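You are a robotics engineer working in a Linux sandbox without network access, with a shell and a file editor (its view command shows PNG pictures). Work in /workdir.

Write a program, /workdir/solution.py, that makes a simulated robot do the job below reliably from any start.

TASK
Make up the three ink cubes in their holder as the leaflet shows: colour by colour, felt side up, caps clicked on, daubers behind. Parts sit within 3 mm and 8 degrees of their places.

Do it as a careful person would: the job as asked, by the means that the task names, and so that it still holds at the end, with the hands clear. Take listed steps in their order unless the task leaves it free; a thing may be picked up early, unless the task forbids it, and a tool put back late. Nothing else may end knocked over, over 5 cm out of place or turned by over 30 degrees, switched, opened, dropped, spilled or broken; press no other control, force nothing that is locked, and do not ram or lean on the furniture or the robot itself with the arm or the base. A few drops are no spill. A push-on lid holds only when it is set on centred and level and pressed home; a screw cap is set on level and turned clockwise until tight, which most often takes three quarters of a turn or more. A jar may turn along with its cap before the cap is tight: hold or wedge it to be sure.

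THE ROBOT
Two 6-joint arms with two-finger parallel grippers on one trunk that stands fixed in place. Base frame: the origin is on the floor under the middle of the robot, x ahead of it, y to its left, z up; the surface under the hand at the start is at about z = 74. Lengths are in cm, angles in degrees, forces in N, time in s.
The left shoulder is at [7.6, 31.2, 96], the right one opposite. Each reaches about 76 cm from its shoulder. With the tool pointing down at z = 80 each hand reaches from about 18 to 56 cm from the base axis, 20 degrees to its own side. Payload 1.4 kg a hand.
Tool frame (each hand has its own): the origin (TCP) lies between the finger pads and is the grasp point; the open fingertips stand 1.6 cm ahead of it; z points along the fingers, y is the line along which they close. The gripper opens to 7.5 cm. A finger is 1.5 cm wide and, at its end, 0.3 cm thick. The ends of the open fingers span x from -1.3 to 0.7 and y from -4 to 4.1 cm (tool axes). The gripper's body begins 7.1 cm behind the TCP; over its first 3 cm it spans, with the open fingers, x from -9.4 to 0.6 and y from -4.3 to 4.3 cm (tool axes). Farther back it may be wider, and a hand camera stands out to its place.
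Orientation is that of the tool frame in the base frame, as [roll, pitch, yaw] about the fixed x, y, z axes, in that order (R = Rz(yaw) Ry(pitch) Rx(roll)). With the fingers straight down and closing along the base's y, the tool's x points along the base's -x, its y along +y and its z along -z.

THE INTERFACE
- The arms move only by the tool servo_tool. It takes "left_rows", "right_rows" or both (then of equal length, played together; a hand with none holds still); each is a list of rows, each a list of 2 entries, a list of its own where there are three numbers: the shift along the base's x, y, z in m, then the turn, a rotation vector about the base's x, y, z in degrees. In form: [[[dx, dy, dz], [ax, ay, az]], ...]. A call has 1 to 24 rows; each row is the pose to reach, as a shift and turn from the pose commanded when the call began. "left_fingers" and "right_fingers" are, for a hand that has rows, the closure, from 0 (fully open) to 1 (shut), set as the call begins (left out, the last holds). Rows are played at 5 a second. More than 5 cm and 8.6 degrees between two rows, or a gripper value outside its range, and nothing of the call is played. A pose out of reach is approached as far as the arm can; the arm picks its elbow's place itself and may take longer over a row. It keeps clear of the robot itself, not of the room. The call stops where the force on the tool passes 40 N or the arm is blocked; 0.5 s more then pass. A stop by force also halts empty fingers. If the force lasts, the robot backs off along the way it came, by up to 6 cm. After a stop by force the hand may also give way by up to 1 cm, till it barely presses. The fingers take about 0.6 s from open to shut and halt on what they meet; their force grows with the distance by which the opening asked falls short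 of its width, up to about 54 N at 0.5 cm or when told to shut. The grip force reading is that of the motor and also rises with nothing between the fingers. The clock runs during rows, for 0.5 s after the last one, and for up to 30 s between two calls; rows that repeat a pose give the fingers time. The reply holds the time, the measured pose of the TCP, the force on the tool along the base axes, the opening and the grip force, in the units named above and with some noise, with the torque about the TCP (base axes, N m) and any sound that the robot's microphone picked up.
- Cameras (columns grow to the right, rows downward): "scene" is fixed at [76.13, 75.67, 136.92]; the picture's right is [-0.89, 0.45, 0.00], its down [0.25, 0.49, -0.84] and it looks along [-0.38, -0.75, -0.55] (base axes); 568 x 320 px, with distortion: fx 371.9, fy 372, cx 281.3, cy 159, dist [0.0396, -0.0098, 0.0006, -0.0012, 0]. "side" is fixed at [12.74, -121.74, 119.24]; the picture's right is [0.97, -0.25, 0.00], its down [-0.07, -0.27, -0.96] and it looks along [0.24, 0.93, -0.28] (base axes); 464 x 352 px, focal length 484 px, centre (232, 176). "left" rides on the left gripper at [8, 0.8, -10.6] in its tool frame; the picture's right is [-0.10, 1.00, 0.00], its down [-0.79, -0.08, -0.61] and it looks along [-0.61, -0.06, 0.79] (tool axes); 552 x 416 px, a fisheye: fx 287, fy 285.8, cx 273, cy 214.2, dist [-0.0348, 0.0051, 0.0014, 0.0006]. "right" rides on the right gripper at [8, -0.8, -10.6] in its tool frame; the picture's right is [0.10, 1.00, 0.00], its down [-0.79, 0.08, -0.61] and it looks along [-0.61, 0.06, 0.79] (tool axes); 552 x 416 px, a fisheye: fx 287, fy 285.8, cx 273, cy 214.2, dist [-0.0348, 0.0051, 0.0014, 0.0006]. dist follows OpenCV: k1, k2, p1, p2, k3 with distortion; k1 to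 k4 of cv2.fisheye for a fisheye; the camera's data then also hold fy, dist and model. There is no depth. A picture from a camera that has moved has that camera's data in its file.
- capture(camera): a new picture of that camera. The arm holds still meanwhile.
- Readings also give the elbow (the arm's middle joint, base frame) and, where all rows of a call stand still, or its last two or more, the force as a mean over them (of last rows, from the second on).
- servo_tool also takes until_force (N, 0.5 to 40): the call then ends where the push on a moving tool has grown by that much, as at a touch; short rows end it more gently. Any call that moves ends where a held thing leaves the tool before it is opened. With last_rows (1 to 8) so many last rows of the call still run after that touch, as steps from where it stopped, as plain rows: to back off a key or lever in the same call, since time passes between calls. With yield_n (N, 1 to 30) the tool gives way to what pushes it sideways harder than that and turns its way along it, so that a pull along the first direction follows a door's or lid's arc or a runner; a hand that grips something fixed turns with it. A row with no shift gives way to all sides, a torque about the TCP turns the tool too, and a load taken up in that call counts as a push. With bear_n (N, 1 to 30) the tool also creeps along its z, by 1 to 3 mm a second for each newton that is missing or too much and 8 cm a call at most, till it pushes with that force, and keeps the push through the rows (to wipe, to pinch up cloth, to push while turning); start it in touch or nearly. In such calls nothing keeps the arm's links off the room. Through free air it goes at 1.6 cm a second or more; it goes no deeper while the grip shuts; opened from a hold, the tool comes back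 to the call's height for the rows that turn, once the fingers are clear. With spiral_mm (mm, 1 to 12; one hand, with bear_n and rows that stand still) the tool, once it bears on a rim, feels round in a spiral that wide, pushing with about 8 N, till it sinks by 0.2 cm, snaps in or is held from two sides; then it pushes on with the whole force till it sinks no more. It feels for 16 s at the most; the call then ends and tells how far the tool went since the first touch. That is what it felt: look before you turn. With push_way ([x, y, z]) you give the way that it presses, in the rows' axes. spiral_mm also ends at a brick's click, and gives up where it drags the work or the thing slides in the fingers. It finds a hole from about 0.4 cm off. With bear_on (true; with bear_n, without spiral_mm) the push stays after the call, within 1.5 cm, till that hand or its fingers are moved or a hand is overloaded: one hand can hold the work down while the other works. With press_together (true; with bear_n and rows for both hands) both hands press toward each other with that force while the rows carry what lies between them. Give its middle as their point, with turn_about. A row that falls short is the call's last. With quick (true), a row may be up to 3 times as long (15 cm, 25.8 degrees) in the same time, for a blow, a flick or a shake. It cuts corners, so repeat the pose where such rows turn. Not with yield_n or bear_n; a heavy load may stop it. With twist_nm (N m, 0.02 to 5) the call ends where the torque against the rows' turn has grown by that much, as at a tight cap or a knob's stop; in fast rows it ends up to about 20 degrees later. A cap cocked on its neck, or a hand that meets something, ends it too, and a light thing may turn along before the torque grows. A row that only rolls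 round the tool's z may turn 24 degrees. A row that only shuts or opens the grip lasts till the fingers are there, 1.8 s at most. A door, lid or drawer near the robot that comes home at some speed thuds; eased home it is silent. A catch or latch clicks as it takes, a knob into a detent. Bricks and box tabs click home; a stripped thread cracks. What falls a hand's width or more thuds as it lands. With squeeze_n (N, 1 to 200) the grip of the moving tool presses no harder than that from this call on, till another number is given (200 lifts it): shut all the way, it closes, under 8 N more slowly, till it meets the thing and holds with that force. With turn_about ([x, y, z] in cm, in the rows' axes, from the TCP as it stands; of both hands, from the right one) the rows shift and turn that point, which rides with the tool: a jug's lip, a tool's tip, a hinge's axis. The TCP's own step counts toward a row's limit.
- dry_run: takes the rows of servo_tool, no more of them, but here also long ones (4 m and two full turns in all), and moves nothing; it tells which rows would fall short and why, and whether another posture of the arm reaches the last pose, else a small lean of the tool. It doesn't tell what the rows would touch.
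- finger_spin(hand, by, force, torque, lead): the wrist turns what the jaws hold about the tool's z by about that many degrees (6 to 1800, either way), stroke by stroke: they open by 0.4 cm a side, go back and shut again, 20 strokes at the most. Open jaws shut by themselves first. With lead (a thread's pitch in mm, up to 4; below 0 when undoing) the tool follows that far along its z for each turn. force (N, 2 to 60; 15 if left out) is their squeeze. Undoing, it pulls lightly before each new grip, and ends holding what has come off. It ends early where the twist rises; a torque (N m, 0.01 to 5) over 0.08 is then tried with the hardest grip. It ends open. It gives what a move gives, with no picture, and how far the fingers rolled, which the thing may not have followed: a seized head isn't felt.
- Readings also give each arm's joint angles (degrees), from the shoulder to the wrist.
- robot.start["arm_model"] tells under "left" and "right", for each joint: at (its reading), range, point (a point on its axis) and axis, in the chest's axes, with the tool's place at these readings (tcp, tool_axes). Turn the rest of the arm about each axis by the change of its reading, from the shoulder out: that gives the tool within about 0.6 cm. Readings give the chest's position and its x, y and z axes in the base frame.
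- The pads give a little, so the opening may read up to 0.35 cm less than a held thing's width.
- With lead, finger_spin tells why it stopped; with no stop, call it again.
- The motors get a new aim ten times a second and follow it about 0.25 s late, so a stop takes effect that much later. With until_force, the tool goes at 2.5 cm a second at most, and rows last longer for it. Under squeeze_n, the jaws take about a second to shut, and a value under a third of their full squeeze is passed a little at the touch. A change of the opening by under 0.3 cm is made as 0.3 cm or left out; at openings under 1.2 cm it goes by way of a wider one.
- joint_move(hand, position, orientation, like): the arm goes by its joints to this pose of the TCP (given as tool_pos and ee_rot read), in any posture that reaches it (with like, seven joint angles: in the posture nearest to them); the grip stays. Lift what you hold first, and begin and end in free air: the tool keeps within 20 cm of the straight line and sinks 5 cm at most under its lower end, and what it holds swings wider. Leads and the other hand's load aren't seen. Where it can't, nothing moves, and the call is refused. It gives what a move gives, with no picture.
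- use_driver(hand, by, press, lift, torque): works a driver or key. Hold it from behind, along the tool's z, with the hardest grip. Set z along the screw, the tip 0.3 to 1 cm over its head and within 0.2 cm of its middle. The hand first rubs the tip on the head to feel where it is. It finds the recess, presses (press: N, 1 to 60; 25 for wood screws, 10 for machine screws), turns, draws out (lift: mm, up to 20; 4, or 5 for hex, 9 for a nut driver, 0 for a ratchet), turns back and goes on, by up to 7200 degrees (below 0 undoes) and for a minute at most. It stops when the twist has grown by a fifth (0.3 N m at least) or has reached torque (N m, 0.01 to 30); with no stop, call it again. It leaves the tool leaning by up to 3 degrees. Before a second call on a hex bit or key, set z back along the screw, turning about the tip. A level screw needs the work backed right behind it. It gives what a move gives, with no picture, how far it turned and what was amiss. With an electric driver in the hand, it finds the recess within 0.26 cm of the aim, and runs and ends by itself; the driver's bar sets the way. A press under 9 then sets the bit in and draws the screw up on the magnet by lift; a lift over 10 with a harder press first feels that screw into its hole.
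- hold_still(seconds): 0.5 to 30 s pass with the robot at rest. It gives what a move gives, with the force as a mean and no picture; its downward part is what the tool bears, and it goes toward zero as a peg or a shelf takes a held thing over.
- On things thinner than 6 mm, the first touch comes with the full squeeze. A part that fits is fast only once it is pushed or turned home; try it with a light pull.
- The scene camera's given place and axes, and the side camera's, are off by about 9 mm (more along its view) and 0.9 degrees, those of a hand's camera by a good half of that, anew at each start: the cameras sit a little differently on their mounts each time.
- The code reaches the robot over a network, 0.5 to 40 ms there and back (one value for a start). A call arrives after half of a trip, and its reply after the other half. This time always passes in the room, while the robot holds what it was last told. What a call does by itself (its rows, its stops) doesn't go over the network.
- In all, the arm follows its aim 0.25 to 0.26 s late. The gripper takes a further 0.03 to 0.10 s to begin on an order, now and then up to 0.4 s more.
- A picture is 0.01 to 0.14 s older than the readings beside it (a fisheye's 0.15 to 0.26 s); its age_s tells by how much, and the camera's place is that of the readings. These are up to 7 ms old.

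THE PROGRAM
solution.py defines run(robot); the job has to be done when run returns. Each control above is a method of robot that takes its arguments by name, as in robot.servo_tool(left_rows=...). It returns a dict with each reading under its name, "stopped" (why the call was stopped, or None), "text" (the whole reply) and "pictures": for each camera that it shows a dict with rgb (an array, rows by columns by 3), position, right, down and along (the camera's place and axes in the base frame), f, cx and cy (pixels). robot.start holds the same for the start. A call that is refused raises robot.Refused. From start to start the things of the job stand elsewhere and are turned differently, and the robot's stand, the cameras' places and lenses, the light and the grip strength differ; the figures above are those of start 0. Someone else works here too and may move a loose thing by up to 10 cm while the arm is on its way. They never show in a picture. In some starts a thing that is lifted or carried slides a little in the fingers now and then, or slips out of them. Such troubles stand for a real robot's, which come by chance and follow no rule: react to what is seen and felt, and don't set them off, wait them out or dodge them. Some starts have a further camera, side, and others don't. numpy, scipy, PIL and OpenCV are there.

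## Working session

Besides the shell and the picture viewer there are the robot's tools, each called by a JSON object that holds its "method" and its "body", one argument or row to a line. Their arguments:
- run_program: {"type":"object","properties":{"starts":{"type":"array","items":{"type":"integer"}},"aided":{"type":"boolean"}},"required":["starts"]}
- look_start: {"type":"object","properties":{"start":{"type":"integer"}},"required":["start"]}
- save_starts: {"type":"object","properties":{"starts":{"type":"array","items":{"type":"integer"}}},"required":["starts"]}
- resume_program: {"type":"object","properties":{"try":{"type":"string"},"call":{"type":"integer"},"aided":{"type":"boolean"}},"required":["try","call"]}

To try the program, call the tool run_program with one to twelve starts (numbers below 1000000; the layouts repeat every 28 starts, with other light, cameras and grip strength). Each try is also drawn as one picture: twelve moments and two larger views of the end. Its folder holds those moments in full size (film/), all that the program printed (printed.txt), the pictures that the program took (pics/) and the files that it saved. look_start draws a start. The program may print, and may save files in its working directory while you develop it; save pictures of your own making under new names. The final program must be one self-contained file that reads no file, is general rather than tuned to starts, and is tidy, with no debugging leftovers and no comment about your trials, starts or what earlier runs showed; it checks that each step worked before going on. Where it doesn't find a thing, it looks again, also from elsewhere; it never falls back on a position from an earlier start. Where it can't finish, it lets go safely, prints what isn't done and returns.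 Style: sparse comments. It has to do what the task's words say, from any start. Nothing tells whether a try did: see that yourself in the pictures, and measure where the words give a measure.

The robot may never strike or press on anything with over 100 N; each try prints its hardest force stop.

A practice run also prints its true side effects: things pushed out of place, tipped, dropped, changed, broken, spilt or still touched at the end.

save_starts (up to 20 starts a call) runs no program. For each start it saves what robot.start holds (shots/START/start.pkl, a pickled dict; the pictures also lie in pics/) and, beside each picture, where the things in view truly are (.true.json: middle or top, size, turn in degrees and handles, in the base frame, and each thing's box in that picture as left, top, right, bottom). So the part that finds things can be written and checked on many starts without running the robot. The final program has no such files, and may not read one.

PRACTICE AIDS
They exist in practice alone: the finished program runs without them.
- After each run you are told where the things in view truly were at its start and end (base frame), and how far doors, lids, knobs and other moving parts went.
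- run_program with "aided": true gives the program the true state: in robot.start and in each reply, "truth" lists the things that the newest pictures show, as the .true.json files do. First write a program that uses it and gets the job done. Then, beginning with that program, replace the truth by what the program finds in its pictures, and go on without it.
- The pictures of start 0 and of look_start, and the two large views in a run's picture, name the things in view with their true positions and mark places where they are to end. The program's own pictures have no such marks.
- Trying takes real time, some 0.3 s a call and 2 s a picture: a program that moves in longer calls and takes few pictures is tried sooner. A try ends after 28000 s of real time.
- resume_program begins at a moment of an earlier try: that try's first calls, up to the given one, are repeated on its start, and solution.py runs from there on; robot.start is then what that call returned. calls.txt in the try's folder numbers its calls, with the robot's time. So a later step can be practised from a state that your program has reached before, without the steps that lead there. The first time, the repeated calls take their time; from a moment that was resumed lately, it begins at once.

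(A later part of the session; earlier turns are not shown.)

View /workdir/tmp/a.png

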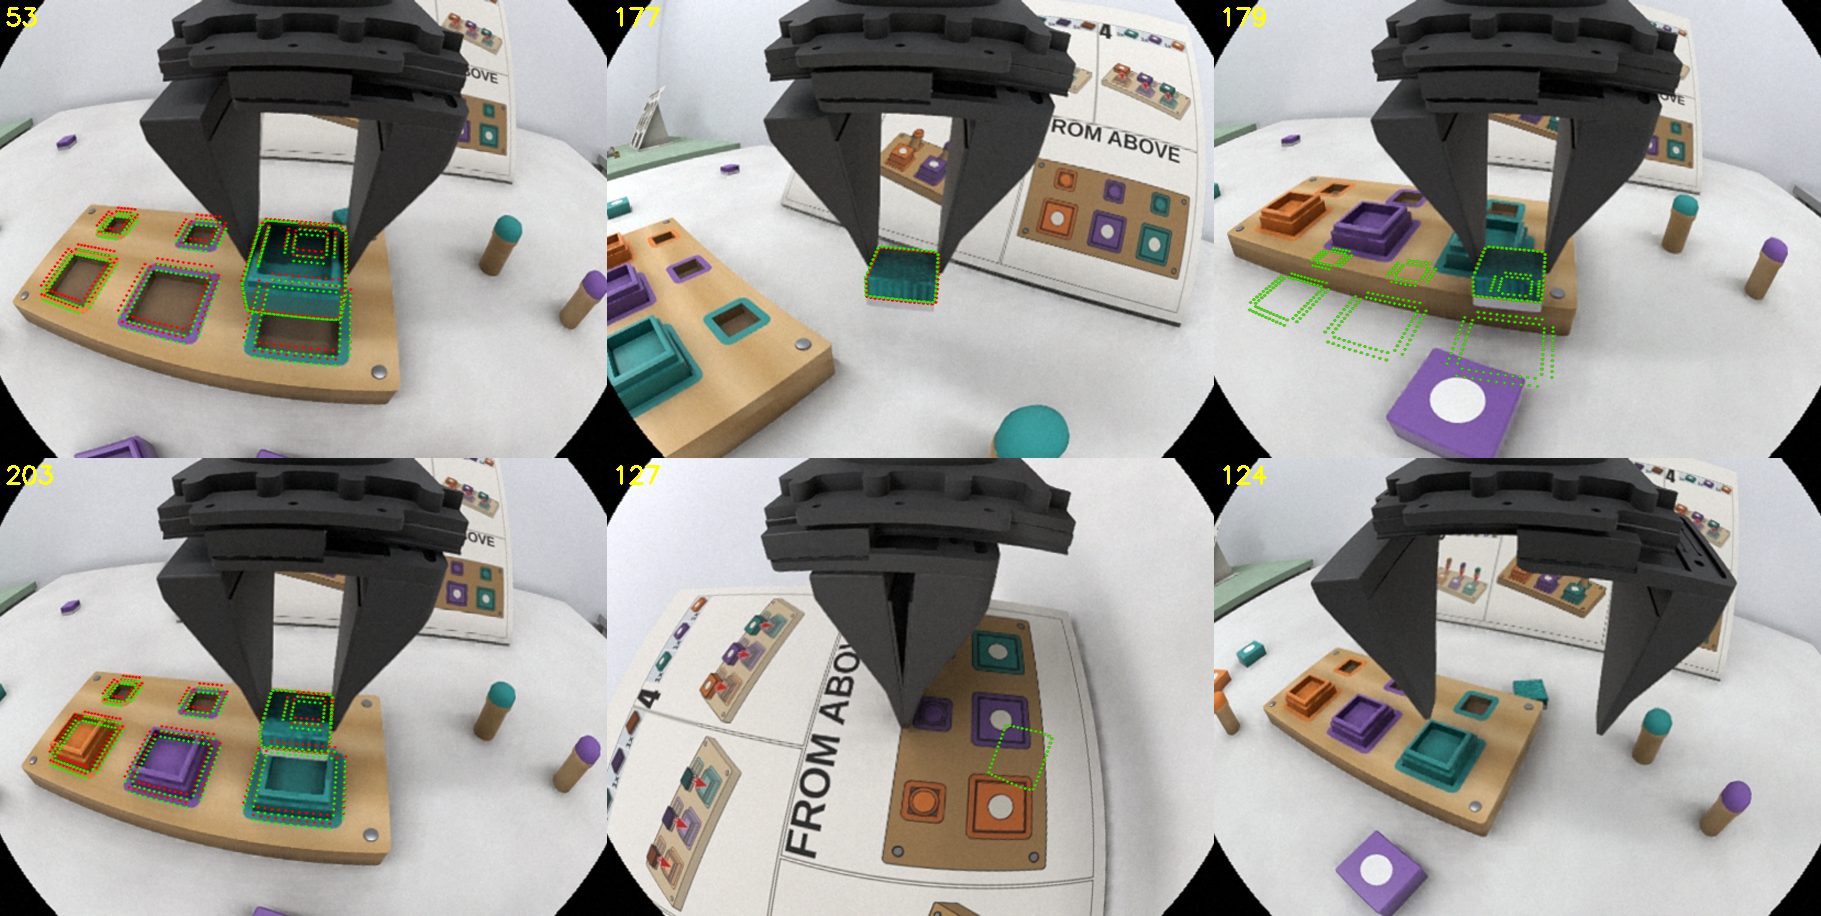

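```bash
cd /workdir && ls && cat build.sh && wc -l src/* && cat src/a_geom.py src/b_shapes.py src/c_view.py
```

```text
build.sh
pics
runs
shots
solution.py
src
start0
tmp
#!/bin/bash
cd /workdir
if [ "$1" = final ]; then cat src/[a-z]_*.py | grep -v '# dev$' > solution.py; else cat src/[a-z]_*.py $1 tmp/devwrap.py > solution.py; fi
python -c "import ast;ast.parse(open('/workdir/solution.py').read())" && wc -l solution.py
   77 src/a_geom.py
  103 src/b_shapes.py
  223 src/c_view.py
  114 src/d_find.py
  261 src/e_arm.py
  107 src/f_plan.py
  153 src/g_scene.py
  348 src/h_job.py
 1386 total
"""Make up three ink cubes in their holder: bases, felts, caps, then daubers.

Lengths are in cm, angles in degrees, poses are 4 x 4 matrices in the base frame.
"""
from collections import namedtuple

import cv2
import numpy as np
from scipy import ndimage
from scipy.optimize import least_squares
from scipy.spatial.transform import Rotation

TABLE = 74.0
COLOURS = ('teal', 'purple', 'orange')
KINDS = ('base', 'felt', 'cap', 'dauber')
SIDE = {'left': 1, 'right': -1}
UP = np.array([0.0, 0.0, 1.0])

Name = namedtuple('Name', 'colour kind')


class Trouble(Exception):
    """A step didn't work; the job goes on from the state that is then found."""


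# ---------------------------------------------------------------- poses

def pose(position=(0, 0, 0), turn=(0, 0, 0)):
    T = np.eye(4)
    T[:3, :3] = cv2.Rodrigues(np.radians(np.asarray(turn, float)))[0]
    T[:3, 3] = position
    return T


def inv(T):
    return np.linalg.inv(T)


def apply(T, points):
    return np.asarray(points, float) @ T[:3, :3].T + T[:3, 3]


def turn_of(T):
    return Rotation.from_matrix(T[:3, :3]).as_rotvec(degrees=True)


def twist(T):
    return np.r_[T[:3, 3], turn_of(T)]


def shifted(T, shift):
    return pose(shift) @ T


def upright(x, y, z, yaw):
    return pose((x, y, z), (0, 0, yaw))


def yaw_of(T):
    return np.degrees(np.arctan2(T[1, 0] - T[0, 1], T[0, 0] + T[1, 1]))


def tilt_of(T):
    return np.degrees(np.arccos(np.clip(T[2, 2], -1, 1)))


def wrap(angle, period=360):
    return (angle + period / 2) % period - period / 2


def unit(v):
    return v / (np.linalg.norm(v, axis=-1, keepdims=True) + 1e-12)


def hand_pose(position, yaw, pitch):
    """Tool pose with a level closing line; pitch leans the fingers away from the camera's side."""
    return upright(*position, yaw) @ pose(turn=(0, 180 - pitch, 0))


# ---------------------------------------------------------------- shapes

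AXES = np.array([[1.0, 0, 0], [0, 1, 0], [-1, 0, 0], [0, -1, 0]])


def square_edges(half, z, margin=0.3, step=0.22):
    """Rows of point, direction and outward normal along a level square."""
    along = np.linspace(margin - half, half - margin, int(2 * (half - margin) / step) + 1)
    return np.array([np.r_[n * half + np.cross(UP, n) * t + UP * z, np.cross(UP, n), n]
                     for n in AXES for t in along])


def circle_edges(radius, z, count=28):
    a = np.arange(count) * 2 * np.pi / count
    n = np.c_[np.cos(a), np.sin(a), 0 * a]
    return np.c_[n * radius + UP * z, np.cross(UP, n), n]


def facing(edges, outward, upward):
    return np.c_[edges[:, :6], outward * edges[:, 6:] + upward * UP]


def solid(*levels):
    """Points of a convex body, from squares (half width, corner radius, height) or circles (radius, height)."""
    rings = []
    for half, *radius, z in levels:
        if radius:
            arc = [(half - radius[0] * (1 - np.cos(a)), half - radius[0] * (1 - np.sin(a)))
                   for a in np.linspace(0, np.pi / 2, 4)]
            rings += [n * a + np.cross(UP, n) * b + UP * z for n in AXES for a, b in arc]
        else:
            rings += list(circle_edges(half, z, 40)[:, :3])
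    return np.array(rings)


def block(half, low, high):
    return np.array([[-half, -half, low], [half, half, high]])


class Shape:
    """A part with its origin in the middle of its underside; lines are edges inside its outline."""

    def __init__(self, width, height, pieces, coloured, lines):
        self.width, self.height, self.pieces, self.lines = width, height, pieces, lines
        self.coloured = np.vstack(pieces) if coloured is None else coloured
        self.box = block(width / 2, 0, height)


def make_shapes(d):
    return {
        'base': Shape(4.0, 2.1, [solid((2.0, d[0], d[1]), (2.0, d[0], d[2])),
                                 solid((d[3], 0, 1.6), (d[3], 0, d[4]), (d[5], 0, d[6]))], None,
                      facing(square_edges(d[7], d[6]), -1, -0.12)),
        'felt': Shape(2.8, 1.5, [solid((1.4, d[8], d[9]), (1.4, d[8], d[10] - d[11]), (1.4 - d[11], d[8], d[10]))], None,
                      np.zeros((0, 9))),
        'cap': Shape(4.0, 1.6, [solid((2.0, d[14], d[15]), (2.0, d[14], d[16] - d[17]), (2.0 - d[17], d[14], d[16]))], None,
                     facing(circle_edges(d[18], d[19]), 0, 1)),
        'dauber': Shape(2.2, 4.8, [solid((d[20] - d[21], 0), (d[20], d[21]), (d[20], 3.3)),
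                                   solid((d[22], d[23]), (d[22], d[24]), (d[25], d[26]), (d[27], 4.7), (0.1, 4.8))],
                        solid((d[22], d[28]), (d[22], d[24]), (d[25], d[26]), (d[27], 4.7), (0.1, 4.8)),
                        facing(circle_edges(d[22], d[28], 36), 1, -0.3)),
    }


DIMS = np.array([0.24, 0.07, 1.6, 1.71, 2.04, 1.5, 2.1, 1.44, 0.12, 0.58, 1.5, 0.1, 1.4, 0.1, 0.23, -0.03, 1.65, 0.11, 0.99, 1.64,
                 0.99, 0.1, 1.1, 3.19, 4.18, 0.85, 4.6, 0.55, 3.61])
SHAPES = make_shapes(DIMS)

HOLDER_TOP = TABLE + 2.0
COLUMN = {'orange': 7.5, 'purple': 0.0, 'teal': -7.5}
DAUBER_ROW = 5.8
POCKETS = ((0.0, 2.05), (DAUBER_ROW, 1.05))
FRAME = 0.5
PLATE = np.array([[-4.0, -12.4, -2.0], [8.3, 12.4, 0.0]])


def frame_edges():
    """Edges of the holder's painted frames, with their colours; normals point off the paint."""
    edges, colours = [], []
    for colour, y in COLUMN.items():
        for x, half in POCKETS:
            for rim in (facing(square_edges(half, 0, step=0.35), -1, 0),
                        square_edges(half + FRAME, 0, margin=0.65, step=0.35)):
                edges.append(rim + np.r_[x, y, np.zeros(7)])
                colours += [COLOURS.index(colour)] * len(rim)
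    return np.vstack(edges), np.array(colours)


FRAME_EDGES, FRAME_COLOURS = frame_edges()


def blocked(points, eye, box, grow):
    """Which of the points a box hides from the eye."""
    way = eye - points + 1e-9
    a, b = (box[0] - grow - points) / way, (box[1] + grow - points) / way
    enter, leave = np.minimum(a, b).max(1), np.maximum(a, b).min(1)
    return (leave > np.maximum(enter, 0)) & (enter < 1)


def distance_to(box, points):
    return np.linalg.norm(np.maximum(np.maximum(box[0] - points, points - box[1]), 0), axis=-1)

# ---------------------------------------------------------------- pictures

WOOD, WHITE, GRIPPER, NONE = 3, 4, 5, 6


class View:
    """A hand camera's picture, balanced on the table's white and sorted by colour."""

    def __init__(self, picture, camera):
        self.camera = camera
        self.focal = np.array([picture['f'], picture['fy']])
        self.centre = np.array([picture['cx'], picture['cy']])
        self.dist = np.asarray(picture['dist'], float)
        rgb = picture['rgb'].astype(np.float32)
        self.size = np.array(rgb.shape[1::-1])
        x, y = np.meshgrid(np.arange(20, self.size[0] - 20, 5), np.arange(5, self.size[1], 5))
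        spots = self.on_level(np.stack([x, y], -1), TABLE)
        tones = rgb[y, x][(abs(spots[..., 0] - 50) < 30) & (abs(spots[..., 1]) < 55)]
        tones = tones if len(tones) > 200 else rgb[y, x].reshape(-1, 3)
        tones = tones[tones.min(1) > 0.62 * tones.max(1)]
        rgb /= np.median(tones[tones.sum(1) >= np.percentile(tones.sum(1), 60)], 0)
        self.light = rgb ** 2.2
        hue, sat, value = cv2.split(cv2.cvtColor(cv2.GaussianBlur(rgb, (0, 0), 0.6), cv2.COLOR_RGB2HSV))
        chroma = sat * value
        label = np.full(hue.shape, NONE, np.uint8)
        label[(sat < 0.2) & (value > 0.5)] = WHITE
        label[(hue >= 28.5) & (hue < 48) & (sat > 0.22) & (chroma > 0.08)] = WOOD
        label[(hue > 158) & (hue < 200) & (sat > 0.3) & (chroma > 0.07)] = 0
        label[(hue > 245) & (hue < 305) & (sat > 0.24) & (chroma > 0.07)] = 1
        label[(hue > 10) & (hue < 28.5) & (sat > 0.45) & (chroma > 0.15)] = 2
        dark = (label == NONE) & (value < 0.5) & (chroma < 0.1)
        dark = cv2.morphologyEx(dark.astype(np.uint8), cv2.MORPH_OPEN, np.ones((3, 3)))
        _, blobs, stats, _ = cv2.connectedComponentsWithStats(dark)
        large = stats[:, cv2.CC_STAT_AREA] > 1500
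        large[0] = False
        label[large[blobs]] = GRIPPER
        self.label = label
        self.masked = cv2.dilate((label == GRIPPER).astype(np.uint8), np.ones((5, 5)))
        self.masked[[0, 1, 2, -3, -2, -1]] = self.masked[:, [0, 1, 2, -3, -2, -1]] = 1

    def project(self, points):
        """Pixels of points given in the camera's frame."""
        r = np.hypot(points[..., 0], points[..., 1]) + 1e-12
        angle = np.arctan2(r, points[..., 2])
        bent = angle * np.polyval(np.r_[self.dist[::-1], 1], angle ** 2)
        return points[..., :2] * (bent / r)[..., None] * self.focal + self.centre

    def pixels(self, points):
        return self.project(apply(inv(self.camera), points))

    def rays(self, pixels):
        flat = (np.asarray(pixels, float) - self.centre) / self.focal
        bent = np.linalg.norm(flat, axis=-1) + 1e-12
        angle = bent
        for _ in range(5):
            angle = bent / np.polyval(np.r_[self.dist[::-1], 1], angle ** 2)
        return np.concatenate([flat * (np.sin(angle) / bent)[..., None], np.cos(angle)[..., None]], -1)

    def on_level(self, pixels, z):
        rays = self.rays(pixels) @ self.camera[:3, :3].T
        return self.camera[:3, 3] + rays * ((z - self.camera[2, 3]) / np.minimum(rays[..., 2], -1e-3))[..., None]

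    def at(self, image, pixels):
        index = np.clip(np.rint(pixels).astype(int), 0, self.size - 1)
        return image[index[..., 1], index[..., 0]]

    def share(self, *labels):
        return cv2.GaussianBlur(np.isin(self.label, labels).astype(np.float32), (0, 0), 0.8)

    def normals(self, points, directions):
        """Pixels and picture normals of edge points given in the camera's frame."""
        pixels = self.project(points)
        along = unit(self.project(points + 0.01 * directions) - pixels)
        return pixels, along[:, ::-1] * (1, -1)

    def profiles(self, image, pixels, normals, span):
        """The image's slope across each edge, in half-pixel steps."""
        steps = np.arange(-span - 2.5, span + 2.6, 0.5)
        lines = pixels[:, None] + steps[:, None] * normals[:, None]
        along = normals[:, None, ::-1] * (1, -1)
        values = np.mean([cv2.remap(image, (lines + k * along).astype(np.float32), None, cv2.INTER_CUBIC)
                          for k in (-1.5, -0.5, 0.5, 1.5)], 0)
        return steps[4:-4], values, 2 * ndimage.gaussian_filter1d(values, 1.3, axis=1, order=1)[:, 4:-4]

    def find_outline(self, share, pixels, normals, span):
        """Offsets at which a colour ends along the outward normals, and their weights."""
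        steps, _, slope = self.profiles(share, pixels, normals, span)
        offsets, height = peaks(steps, -slope * (1 - 0.3 * abs(steps) / span))
        found = pixels + (offsets[:, None] + 1) * normals
        return offsets, ((height > 0.12) & (self.at(self.masked, found) == 0)).astype(float)

    def find_edges(self, pixels, normals, span):
        """Offsets of the sharpest change of any colour near the pixels, and their weights."""
        steps, values, slope = self.profiles(self.light, pixels, normals, span)
        offsets, height = peaks(steps, np.linalg.norm(slope, axis=2))
        contrast = height / (np.linalg.norm(values, axis=2).mean(1) + 0.03)
        return offsets, np.clip((contrast - 0.04) / 0.2, 0, 1) * (self.at(self.masked, pixels) == 0)


def peaks(steps, curves):
    inner = curves[:, 1:-1]
    tops = np.where((inner >= curves[:, :-2]) & (inner >= curves[:, 2:]), inner, 0)
    rows, i = np.arange(len(curves)), tops.argmax(1) + 1
    a, b, c = curves[rows, i - 1], curves[rows, i], curves[rows, i + 1]
    return steps[i] + 0.5 * np.clip(0.5 * (c - a) / np.maximum(2 * b - a - c, 1e-9), -0.5, 0.5), tops.max(1)


def hull_of(view, T, cloud):
    pixels = view.project(apply(T, cloud)).astype(np.float32)
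    order = cv2.convexHull(pixels, returnPoints=False)[:, 0]
    return cloud[order], pixels[order]


def outline(view, T, cloud, step=4.0):
    """Points and directions round the silhouette of a convex cloud; their picture normals face out."""
    hull, pixels = hull_of(view, T, cloud)
    sides = np.roll(hull, -1, 0) - hull
    lengths = np.linalg.norm(np.roll(pixels, -1, 0) - pixels, axis=1)
    ends = np.cumsum(lengths)
    marks = np.linspace(0, ends[-1], int(np.clip(ends[-1] / step, 24, 90)), endpoint=False)
    i = np.searchsorted(ends, marks, side='right')
    return np.c_[hull[i] + sides[i] * (1 - (ends[i] - marks) / lengths[i])[:, None], unit(sides[i])]


def depth_in(view, T, cloud, points):
    hull = hull_of(view, T, cloud)[1]
    return np.array([cv2.pointPolygonTest(hull, p, True) for p in view.project(apply(T, points)).tolist()])


def silhouette(view, T, pieces):
    rows = []
    for piece in pieces:
        edges = outline(view, T, piece)
        for other in pieces:
            if other is not piece:
                edges = edges[depth_in(view, T, other, edges[:, :3]) < -0.7]
        rows.append(edges)
    return np.vstack(rows)


def visible_edges(view, T, shape):
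    lines = shape.lines[((inv(T)[:3, 3] - shape.lines[:, :3]) * shape.lines[:, 6:]).sum(1) > 0]
    inside = depth_in(view, T, np.vstack(shape.pieces), lines[:, :3]) > 3.5
    return np.vstack([silhouette(view, T, shape.pieces), lines[inside, :6]])


def hidden_by(view, points, obstacles):
    """Which points (camera's frame) lie behind the gripper or one of the (pose, box) pairs (base frame)."""
    hidden = view.at(view.masked, view.project(points)) > 0
    for T, box in obstacles:
        back = inv(T) @ view.camera
        hidden |= blocked(apply(back, points), back[:3, 3], box, 0.1)
    return hidden


class Fit:
    """A pose in the camera's frame, how many edge points were found for it, and how many were sought."""

    def __init__(self, T, found=0, sought=1, information=None):
        self.T, self.found, self.sought, self.information = T, found, sought, information
        self.share = found / max(sought, 1)


def fit_edges(view, prior, sigma, measure, spans, start=None):
    """Move a pose (camera's frame) onto the picture's edges; sigma is the prior's spread in its own axes."""
    fit = Fit(prior if start is None else start)
    stiffness = 1 / np.asarray(sigma, float)
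    for span in spans:
        points, targets, normals, weights, sought = measure(fit.T, span)
        if (weights > 0).sum() < 6:
            return Fit(fit.T, 0, sought)
        x = twist(inv(prior) @ fit.T)

        def misses(x):
            return ((view.project(apply(prior @ pose(x[:3], x[3:]), points)) - targets) * normals).sum(1)

        slopes = np.array([misses(x + 1e-3 * e) - misses(x) for e in np.eye(6)]).T * 1e3
        for softness in (span / 2, span / 3, span / 5, span / 5):
            r = misses(x)
            w = weights / (1 + (r / softness) ** 2) / (0.35 * span) ** 2
            information = slopes.T @ (slopes * w[:, None])
            x = x - np.linalg.solve(information + np.diag(stiffness ** 2), slopes.T @ (w * r) + stiffness ** 2 * x)
        found = ((abs(misses(x)) < 0.45 * span) & (weights > 0)).sum()
        fit = Fit(prior @ pose(x[:3], x[3:]), found, sought, information)
    return fit


def part_measure(view, name, obstacles=()):
    shape, label = SHAPES[name.kind], COLOURS.index(name.colour)
    share = view.share(label, WOOD) if name.kind == 'dauber' else view.share(label)

    def measure(T, span):
        coarse = span > 1.5
        edges = silhouette(view, T, shape.pieces) if coarse else visible_edges(view, T, shape)
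        points = apply(T, edges[:, :3])
        pixels, normals = view.normals(points, edges[:, 3:] @ T[:3, :3].T)
        offsets, weights = view.find_outline(share, pixels, normals, span) if coarse else view.find_edges(pixels, normals, span)
        seen = ~hidden_by(view, points, obstacles)
        return edges[:, :3], pixels + offsets[:, None] * normals, normals, weights * seen, seen.sum()

    return measure


def holder_measure(view, obstacles=()):
    shares = [view.share(label) for label in range(3)]

    def measure(T, span):
        points = apply(T, FRAME_EDGES[:, :3])
        pixels, normals = view.normals(points, FRAME_EDGES[:, 3:6] @ T[:3, :3].T)
        width = ((view.project(points + FRAME * FRAME_EDGES[:, 6:] @ T[:3, :3].T) - pixels) * normals).sum(1)
        normals = normals * np.sign(width)[:, None]
        offsets, weights = np.zeros((2, len(points)))
        for label, share in enumerate(shares):
            own = FRAME_COLOURS == label
            if span > 1.5:
                offsets[own], weights[own] = view.find_outline(share, pixels[own], normals[own], span)
            else:
                offsets[own], weights[own] = view.find_edges(pixels[own], normals[own], span)
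        seen = ~hidden_by(view, points, obstacles) & (abs(width) > (1.5 if span > 1.5 else 2.8))
        return FRAME_EDGES[:, :3], pixels + offsets[:, None] * normals, normals, weights * seen, seen.sum()

    return measure
```

```bash
cd /workdir && cat src/d_find.py src/e_arm.py
```

```text
# ---------------------------------------------------------------- finding things

def find_holder(view):
    """A rough pose of the holder, from the pattern of its frames on a map of the table."""
    cell = 0.25
    x, y = np.meshgrid(np.arange(22, 80, cell), np.arange(-50, 50, cell), indexing='ij')
    pixels = view.pixels(np.stack([x, y, np.full(x.shape, HOLDER_TOP)], -1)).astype(np.float32)
    maps = [cv2.GaussianBlur(cv2.remap(view.share(label), pixels, None, cv2.INTER_LINEAR), (0, 0), 1.5)
            for label in range(4)]
    spots = np.stack(np.meshgrid(*[np.arange(-16, 16.1, cell)] * 2, indexing='ij'), -1)
    best = (-np.inf, None)
    for yaw in range(-24, 25, 6):
        for stretch in ((0.8, 0.9), (0.9, 0.95), (1, 1), (1.12, 1.06), (1.25, 1.12)):
            local = spots / stretch @ upright(0, 0, 0, yaw)[:2, :2]
            plate = ((local > PLATE[0, :2]) & (local < PLATE[1, :2])).all(-1)
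            score = 0.3 * cv2.matchTemplate(maps[WOOD], (plate - 0.4 * ~plate).astype(np.float32), cv2.TM_CCORR) / plate.sum()
            for label, colour in enumerate(COLOURS):
                rings = sum(abs(abs(local - (row, COLUMN[colour])).max(-1) - half - FRAME / 2) < FRAME / 2
                            for row, half in POCKETS).astype(np.float32)
                score += cv2.matchTemplate(maps[label], rings / rings.sum() - plate / np.float32(plate.sum()), cv2.TM_CCORR)
            i, j = np.unravel_index(score.argmax(), score.shape)
            best = max(best, (score[i, j], (x[i, j] + 16, y[i, j] + 16, HOLDER_TOP, yaw)))
    return upright(*best[1])


def fit_holder(view, guess, spread, obstacles=()):
    """The holder's pose in the camera's frame; spread is the guess's error in cm."""
    prior = inv(view.camera) @ guess
    spans = [s for s in (20, 14, 10, 7) if s < 1.5 * spread * view.focal[0] / np.linalg.norm(prior[:3, 3])]
    sigma = spread * np.array([1, 1, 1, 2, 2, 2])
    return fit_edges(view, prior, sigma, holder_measure(view, obstacles), spans + [5, 4, 2.5, 1.5, 1.5, 1.5])


def fit_part(view, name, guess, sigma, obstacles=(), spans=(8, 5, 3, 1.5, 1.5, 1.5)):
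    """A part's fit, with its pose in the base frame."""
    fit = fit_edges(view, inv(view.camera) @ guess, sigma, part_measure(view, name, obstacles), spans)
    fit.T = view.camera @ fit.T
    return fit


def centroid(polygon):
    m = cv2.moments(polygon)
    return np.array([m['m10'], m['m01']]) / max(m['m00'], 1e-9)


def match_blob(view, blob, kind):
    """How well a part standing on the table explains a convex blob, and that part's pose."""
    cloud, back = SHAPES[kind].coloured, inv(view.camera)
    level = TABLE + (cloud[:, 2].min() + cloud[:, 2].max()) / 2
    middle, area = centroid(blob), cv2.contourArea(blob)
    place = aim = view.on_level(middle, level)

    def seen_at(yaw):
        return hull_of(view, back @ upright(*place[:2], TABLE, yaw), cloud)[1]

    def overlap(yaw):
        hull = seen_at(yaw)
        common = cv2.intersectConvexConvex((hull + middle - centroid(hull)).astype(np.float32), blob)[0]
        return common / (area + cv2.contourArea(hull) - common)

    if not 0.55 < area / max(cv2.contourArea(seen_at(0)), 1) < 1.6:
        return 0.0, None
    yaw = 0 if kind == 'dauber' else max(range(0, 90, 15), key=overlap)
    yaw = 0 if kind == 'dauber' else max(range(yaw - 9, yaw + 10, 3), key=overlap)
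    place = 2 * aim - view.on_level(centroid(seen_at(yaw)), level)
    return overlap(yaw), upright(*place[:2], TABLE, yaw)


def marks_agree(view, T, kind):
    """Caps have a white disc, daubers a wooden shaft; bases and felts have neither."""
    shape = SHAPES[kind]
    top = view.at(view.label, view.pixels(apply(T, circle_edges(0.5, shape.height)[:, :3])))
    if kind == 'dauber':
        shaft = view.pixels(apply(T, [(0, 0, z) for z in np.arange(0, 3, 0.2)]))
        shaft = view.at(view.label, shaft)
        return 0.8 + 0.2 * min(3 * np.mean(shaft == WOOD), 1)
    return 1 - 0.5 * abs(np.mean(top > 2) - (kind == 'cap'))


def sight_parts(view):
    """Yields name, pose and score of whatever looks like a part on the table."""
    for label, colour in enumerate(COLOURS):
        mask = cv2.morphologyEx((view.label == label).astype(np.uint8), cv2.MORPH_OPEN, np.ones((2, 2)), anchor=(0, 0))
        mask = np.roll(mask, (1, 1), (0, 1))
        for contour in cv2.findContours(mask, cv2.RETR_EXTERNAL, cv2.CHAIN_APPROX_NONE)[0]:
            points = contour[:, 0]
            if len(points) < 20 or view.at(view.masked, points).mean() > 0.08:
                continue
            blob = cv2.convexHull(np.vstack([points + 0.5 * n for n in AXES[:, :2]]).astype(np.float32))[:, 0]
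            x, y, _ = view.on_level(centroid(blob), TABLE + 1)
            if not (12 < x < 90 and abs(y) < 62):
                continue
            solidity = min(1.06 * cv2.contourArea(contour) / max(cv2.contourArea(cv2.convexHull(contour)), 1), 1)
            matches = [(*match_blob(view, blob, kind), kind) for kind in KINDS]
            matches = [(score * solidity * marks_agree(view, T, kind), kind, T) for score, T, kind in matches if score]
            if matches:
                score, kind, T = max(matches, key=lambda m: m[0])
                if score > 0.7:
                    yield Name(colour, kind), T, score


def find_tip(view, guess):
    """The pixel of a fingertip, which points up in the picture."""
    zoom, half = 4, 24
    shade = cv2.getRectSubPix(view.light.max(2), (2 * half + 1,) * 2, tuple(guess))
    dark = cv2.resize(shade, None, fx=zoom, fy=zoom, interpolation=cv2.INTER_CUBIC) < 0.45 * np.percentile(shade, 75)
    blobs, _ = ndimage.label(dark)
    root = np.bincount(blobs[-1], minlength=2)[1:].argmax() + 1
    y, x = np.nonzero(blobs == root)
    if len(y) == 0 or y.min() == 0:
        return None
    return guess - half + (np.array([x[y < y.min() + 2 * zoom].mean(), y.min() - 0.5]) + 0.5) / zoom - 0.5


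# ---------------------------------------------------------------- arms

UPPER, FORE, WRIST_LINK, ELBOW_BEND = 26.4, 25.22, 7.4, 13.76
WRIST = np.array([-4.4, 0.0, -16.63])
LOWEST = np.array([-100, -88, ELBOW_BEND, -88, 2, -118])
HIGHEST = np.array([100, 118, 175, 88, 178, 118])
JOINT_LAG = np.array([0.08, 0.35, 0.15, 0.1, 0.1, 0.15])
STIFFNESS = np.array([75, 75, 75, 11, 11, 11])
TIP_CORNER = np.array([0.4, 0.1, 1.6])


def cross(a, b):
    return np.array([a[1] * b[2] - a[2] * b[1], a[2] * b[0] - a[0] * b[2], a[0] * b[1] - a[1] * b[0]])


def joints_for(side, T):
    """Joint angles for a tool pose; beyond reach, the elbow's angle goes on past its limit."""
    R = T[:3, :3]
    wrist = T[:3, 3] + R @ WRIST - (6, 30 * side, 96)
    swing = np.arctan2(wrist[1], wrist[0])
    out, across = np.array([np.cos(swing), np.sin(swing), 0]), np.array([-np.sin(swing), np.cos(swing), 0])
    z = R[:, 2]
    slope = np.arctan2(z[2], z @ out)
    normal = cross(across, np.cos(slope) * out + np.sin(slope) * UP)
    u, v = wrist @ out - 2 - WRIST_LINK * np.cos(slope), wrist[2] - WRIST_LINK * np.sin(slope)
    c = (u * u + v * v - UPPER ** 2 - FORE ** 2) / (2 * UPPER * FORE)
    bend = np.arccos(max(c, -1)) if c <= 1 else -np.arccosh(c)
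    upper = np.arctan2(v, u) + np.arctan2(FORE * np.sin(bend), UPPER + FORE * np.cos(bend))
    elbow = bend + np.radians(ELBOW_BEND)
    return np.degrees([-side * swing, np.pi / 2 - upper, elbow, upper - elbow - slope, np.arccos(-side * z @ across),
                       side * np.arctan2(R[:, 0] @ cross(normal, z), R[:, 0] @ normal)])


def forward(side, joints):
    """The tool's pose, and the weight's leverage on shoulder, elbow and wrist."""
    q = np.radians(joints)
    out = np.array([np.cos(q[0]), -side * np.sin(q[0]), 0])
    across = np.array([-out[1], out[0], 0])
    slopes = np.pi / 2 - q[1] + np.array([0, np.radians(ELBOW_BEND) - q[2], -q[2] - q[3]])
    links = np.outer(np.cos(slopes), out) + np.outer(np.sin(slopes), UP)
    z = links[2] * np.sin(q[4]) - side * across * np.cos(q[4])
    normal = cross(across, links[2])
    x = normal * np.cos(q[5]) + side * cross(normal, z) * np.sin(q[5])
    T = np.eye(4)
    T[:3, :3] = np.array([x, cross(z, x), z]).T
    T[:3, 3] = (6, 30 * side, 96) + 2 * out + (UPPER, FORE, WRIST_LINK) @ links - T[:3, :3] @ WRIST
    upper, fore, hand = np.cos(slopes) * (UPPER, FORE, WRIST_LINK) + (0, 0, 4.6 * z @ out)
    return T, np.array([(2.6 * upper + 1.9 * fore + hand) / 100, (1.9 * fore + hand) / 60, hand / 20])


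def joint_margin(joints):
    return min((joints - LOWEST).min(), (HIGHEST - joints).min())


def between(A, B, share):
    T = pose(turn=share * turn_of(B @ inv(A))) @ A
    T[:3, 3] = A[:3, 3] + share * (B[:3, 3] - A[:3, 3])
    return T


def gap(A, B):
    return np.linalg.norm(A[:3, 3] - B[:3, 3]), np.linalg.norm(turn_of(A @ inv(B)))


class Arm:
    """One arm; poses given to it and by it are true ones, corrected by its calibration."""

    def __init__(self, robot, hand):
        self.robot, self.hand, self.side = robot, hand, SIDE[hand]
        self.reply = robot.start
        self.command = self.reading
        self.mount = inv(self.reading) @ camera_pose(robot.start['pictures'][hand])
        # joint offsets, sag of three joints, shift and turn of the camera on its mount
        self.errors = np.zeros(15)
        self.foot = np.array([6.0, 30 * self.side, 0])
        self.parked = True
        self.snapped = False

    @property
    def reading(self):
        T = pose(self.reply[self.hand + '_tool_pos'])
        T[:3, :3] = Rotation.from_euler('xyz', self.reply[self.hand + '_ee_rot'], degrees=True).as_matrix()
        return T

    @property
    def width(self):
        return self.reply[self.hand + '_width']

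    @property
    def tool(self):
        return self.true_tool(self.reading, self.errors)

    def joint_errors(self, joints, errors):
        return errors[:6] + np.r_[0, errors[6:9] * forward(self.side, joints)[1], 0, 0]

    def true_tool(self, reading, errors):
        joints = joints_for(self.side, reading)
        return forward(self.side, joints + self.joint_errors(joints, errors))[0]

    def true_mount(self, errors):
        return pose(errors[9:12]) @ self.mount @ pose(turn=errors[12:])

    def true_camera(self, reading, errors):
        return self.true_tool(reading, errors) @ self.true_mount(errors)

    def joints(self, T):
        """The joint readings at which the tool is truly at T."""
        true = joints_for(self.side, T)
        return true - self.joint_errors(true - self.joint_errors(true, self.errors), self.errors)

    def margin(self, T):
        true = joints_for(self.side, T)
        return min(joint_margin(true), joint_margin(true - self.errors[:6] - (0, 0, self.errors[7], 0, 0, 0)))

    def look(self):
        view = View(self.robot.capture(camera=self.hand)['pictures'][self.hand], self.true_camera(self.reading, self.errors))
        view.reading = self.reading
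        return view

    def play(self, poses, **options):
        """Send commanded poses as rows; False if the arm was stopped on the way."""
        if 'opening' in options:
            options[self.hand + '_fingers'] = float(np.clip(1 - options.pop('opening') / 7.5, 0, 1))
        for first in range(0, len(poses), 24):
            chunk = poses[first:first + 24]
            rows = [[((T[:3, 3] - self.command[:3, 3]) / 100).tolist(), turn_of(T @ inv(self.command)).tolist()] for T in chunk]
            self.reply = self.robot.servo_tool(**{self.hand + '_rows': rows}, **options)
            self.command = chunk[-1]
            self.snapped |= 'snap' in self.reply['text']
            if self.reply['stopped'] or 'out of reach' in self.reply['text']:
                self.command = self.reading
                return False
        return True

    def follow(self, joint_path, pace=4.0, **options):
        """Run through joint positions in even rows, and come to rest at the last."""
        poses, last = [], self.command
        for joints in joint_path:
            T = forward(self.side, np.clip(joints, LOWEST + 2, HIGHEST - 0.5))[0]
            shift, turn = gap(last, T)
            count = int(max(shift / pace, turn / 8.0)) + 1
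            poses += [between(last, T, (i + 1) / count) for i in range(count)]
            last = T
        return self.play(poses + poses[-1:], **options)

    def line(self, start, target, pace):
        shift, turn = gap(start, target)
        count = int(max(shift / (0.9 * pace), turn / 7.0)) + 1
        return [self.joints(between(start, target, (i + 1) / count)) for i in range(count)]

    def glide(self, joint_path, pace, **options):
        """Follow a path through free air."""
        self.parked = False
        if not self.follow(joint_path, pace, **options):
            raise Trouble(self.reply['stopped'] or 'a pose was out of reach')
        trace('      gap %.2f %.2f' % gap(self.command, self.reading), level=2)  # dev
        # a stop under load leaves the robot's command off the pose that it reports
        if gap(self.command, self.reading)[0] > 0.8:
            trace('      RESYNC')  # dev
            self.command = self.reading

    def move(self, target, pace=1.5, **options):
        """Go straight to the target, aiming past it by the joints' friction."""
        path = self.line(self.tool, target, pace)
        way = path[-1] - joints_for(self.side, self.reading)
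        self.glide([q + JOINT_LAG * np.clip(way / 0.5, -1, 1) for q in path], pace, **options)

    def rise(self, height, **options):
        self.move(self.raised(self.tool, self.tool[2, 3] + height), **options)

    def reach(self, target, shift, turn, **options):
        """Every move ends a little off by chance, so go on until one ends near enough."""
        self.move(target, 1.0, **options)
        for _ in range(8):
            off = gap(self.tool, target)
            if off[0] < shift and off[1] < turn:
                return
            now, aim = joints_for(self.side, self.reading), joints_for(self.side, self.command)
            self.glide([aim + 0.6 * (self.joints(target) - now)], 1.0)
        trace('      unsettled %.2f %.2f' % gap(self.tool, target))  # dev
        if gap(self.tool, target)[0] > shift + 0.3:
            raise Trouble('something is in the way')

    def pressing(self, T, force, point):
        """The joint aim at which the soft arm, held at T, pushes on a point with a force."""
        joints, point = self.joints(T), apply(inv(T), point)
        places = np.array([apply(forward(self.side, joints + 0.01 * e)[0], point) for e in np.eye(7, 6)])
        levers = (places[:6] - places[6]) / np.radians(0.01) / 100
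        return joints + np.degrees(levers @ force / STIFFNESS)

    def travel(self, target, floor, **options):
        """Rise to the floor height, swing over by the joints and come down on the target."""
        start = self.tool
        above, over = self.raised(start, floor), self.raised(target, floor)
        a, b = joints_for(self.side, above), joints_for(self.side, over)
        fine = [forward(self.side, a + share * (b - a))[0] for share in np.linspace(0, 1, 9)]
        count = int(8 * max(max(s / 3.6, t / 7.0) for s, t in map(gap, fine, fine[1:]))) + 1
        swing = [self.withdrawn(self.raised(forward(self.side, a + share * (b - a))[0], floor))
                 for share in np.linspace(0, 1, count + 1)]
        path = [self.joints(T) for T in swing + [over, over]]
        self.glide(self.line(start, above, 2.5) + path + self.line(over, target, 2.0), 4.0, **options)

    def park(self):
        if not self.parked:
            self.travel(hand_pose((25, 44 * self.side, 96), 0, 0), TABLE + 14)
            self.parked = True

    def outward(self, place):
        """The level direction from the arm's foot to a place."""
        return unit((place - self.foot) * (1, 1, 0))

    def raised(self, T, height):
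        """T lifted to a height, and drawn back as far as the reach demands."""
        rise = height - T[2, 3]
        if rise <= 0:
            return T
        choices = [shifted(T, rise * (UP - k * self.outward(T[:3, 3]))) for k in np.arange(0, 0.8, 0.1)]
        return max(choices, key=lambda P: min(self.margin(P), 4))

    def withdrawn(self, T):
        """T drawn back from where the leaflet may stand."""
        way = self.outward(T[:3, 3])
        return shifted(T, -way * max(past_leaflet(apply(T, hand_points(7.5)), LEAFLET_FOOT), 0) / max(way[0], 0.5))

    def grip(self, opening, rows=4, **options):
        self.play([self.command] * rows, opening=opening, **options)


def camera_pose(picture):
    T = pose(picture['position'])
    T[:3, :3] = Rotation.from_matrix(np.array([picture['right'], picture['down'], picture['along']]).T).as_matrix()
    return T


def tip_points(width):
    return np.array([(TIP_CORNER + (0, width / 2, 0)) * (1, side, 1) for side in (-1, 1)])


def calibrate(holder, sights, tips):
    """Fit the arms' errors and the holder's pose to (arm, view, holder fit) triples and to fingertip rays."""
    arms = list(dict.fromkeys(arm for arm, _, _ in sights))
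    spread = np.tile([2] * 6 + [1.5] * 3 + [0.4] * 3 + [0.5] * 3, len(arms))
    weights = [np.linalg.cholesky(inv(4 * inv(fit.information + np.eye(6)) + np.diag([0.08] * 3 + [0.12] * 3) ** 2)).T
               for _, _, fit in sights]

    def misses(x):
        errors = dict(zip(arms, x[3:].reshape(-1, 15)))
        H = upright(x[0], x[1], HOLDER_TOP, x[2])
        rows = [W @ twist(inv(arm.true_camera(view.reading, errors[arm]) @ fit.T) @ H)
                for (arm, view, fit), W in zip(sights, weights)]
        rows += [(unit(apply(inv(arm.true_mount(errors[arm])), tip_points(7.5))) - tips[arm]).ravel() / 0.002
                 for arm in arms if arm in tips]
        return np.concatenate(rows + [x[3:] / spread])

    x = np.r_[holder[:2, 3], yaw_of(holder), np.concatenate([arm.errors for arm in arms])]
    x = least_squares(misses, x, loss='soft_l1', f_scale=2.5, max_nfev=15, ftol=1e-4).x
    for arm, errors in zip(arms, x[3:].reshape(-1, 15)):
        arm.errors = errors
    return upright(x[0], x[1], HOLDER_TOP, x[2])
```

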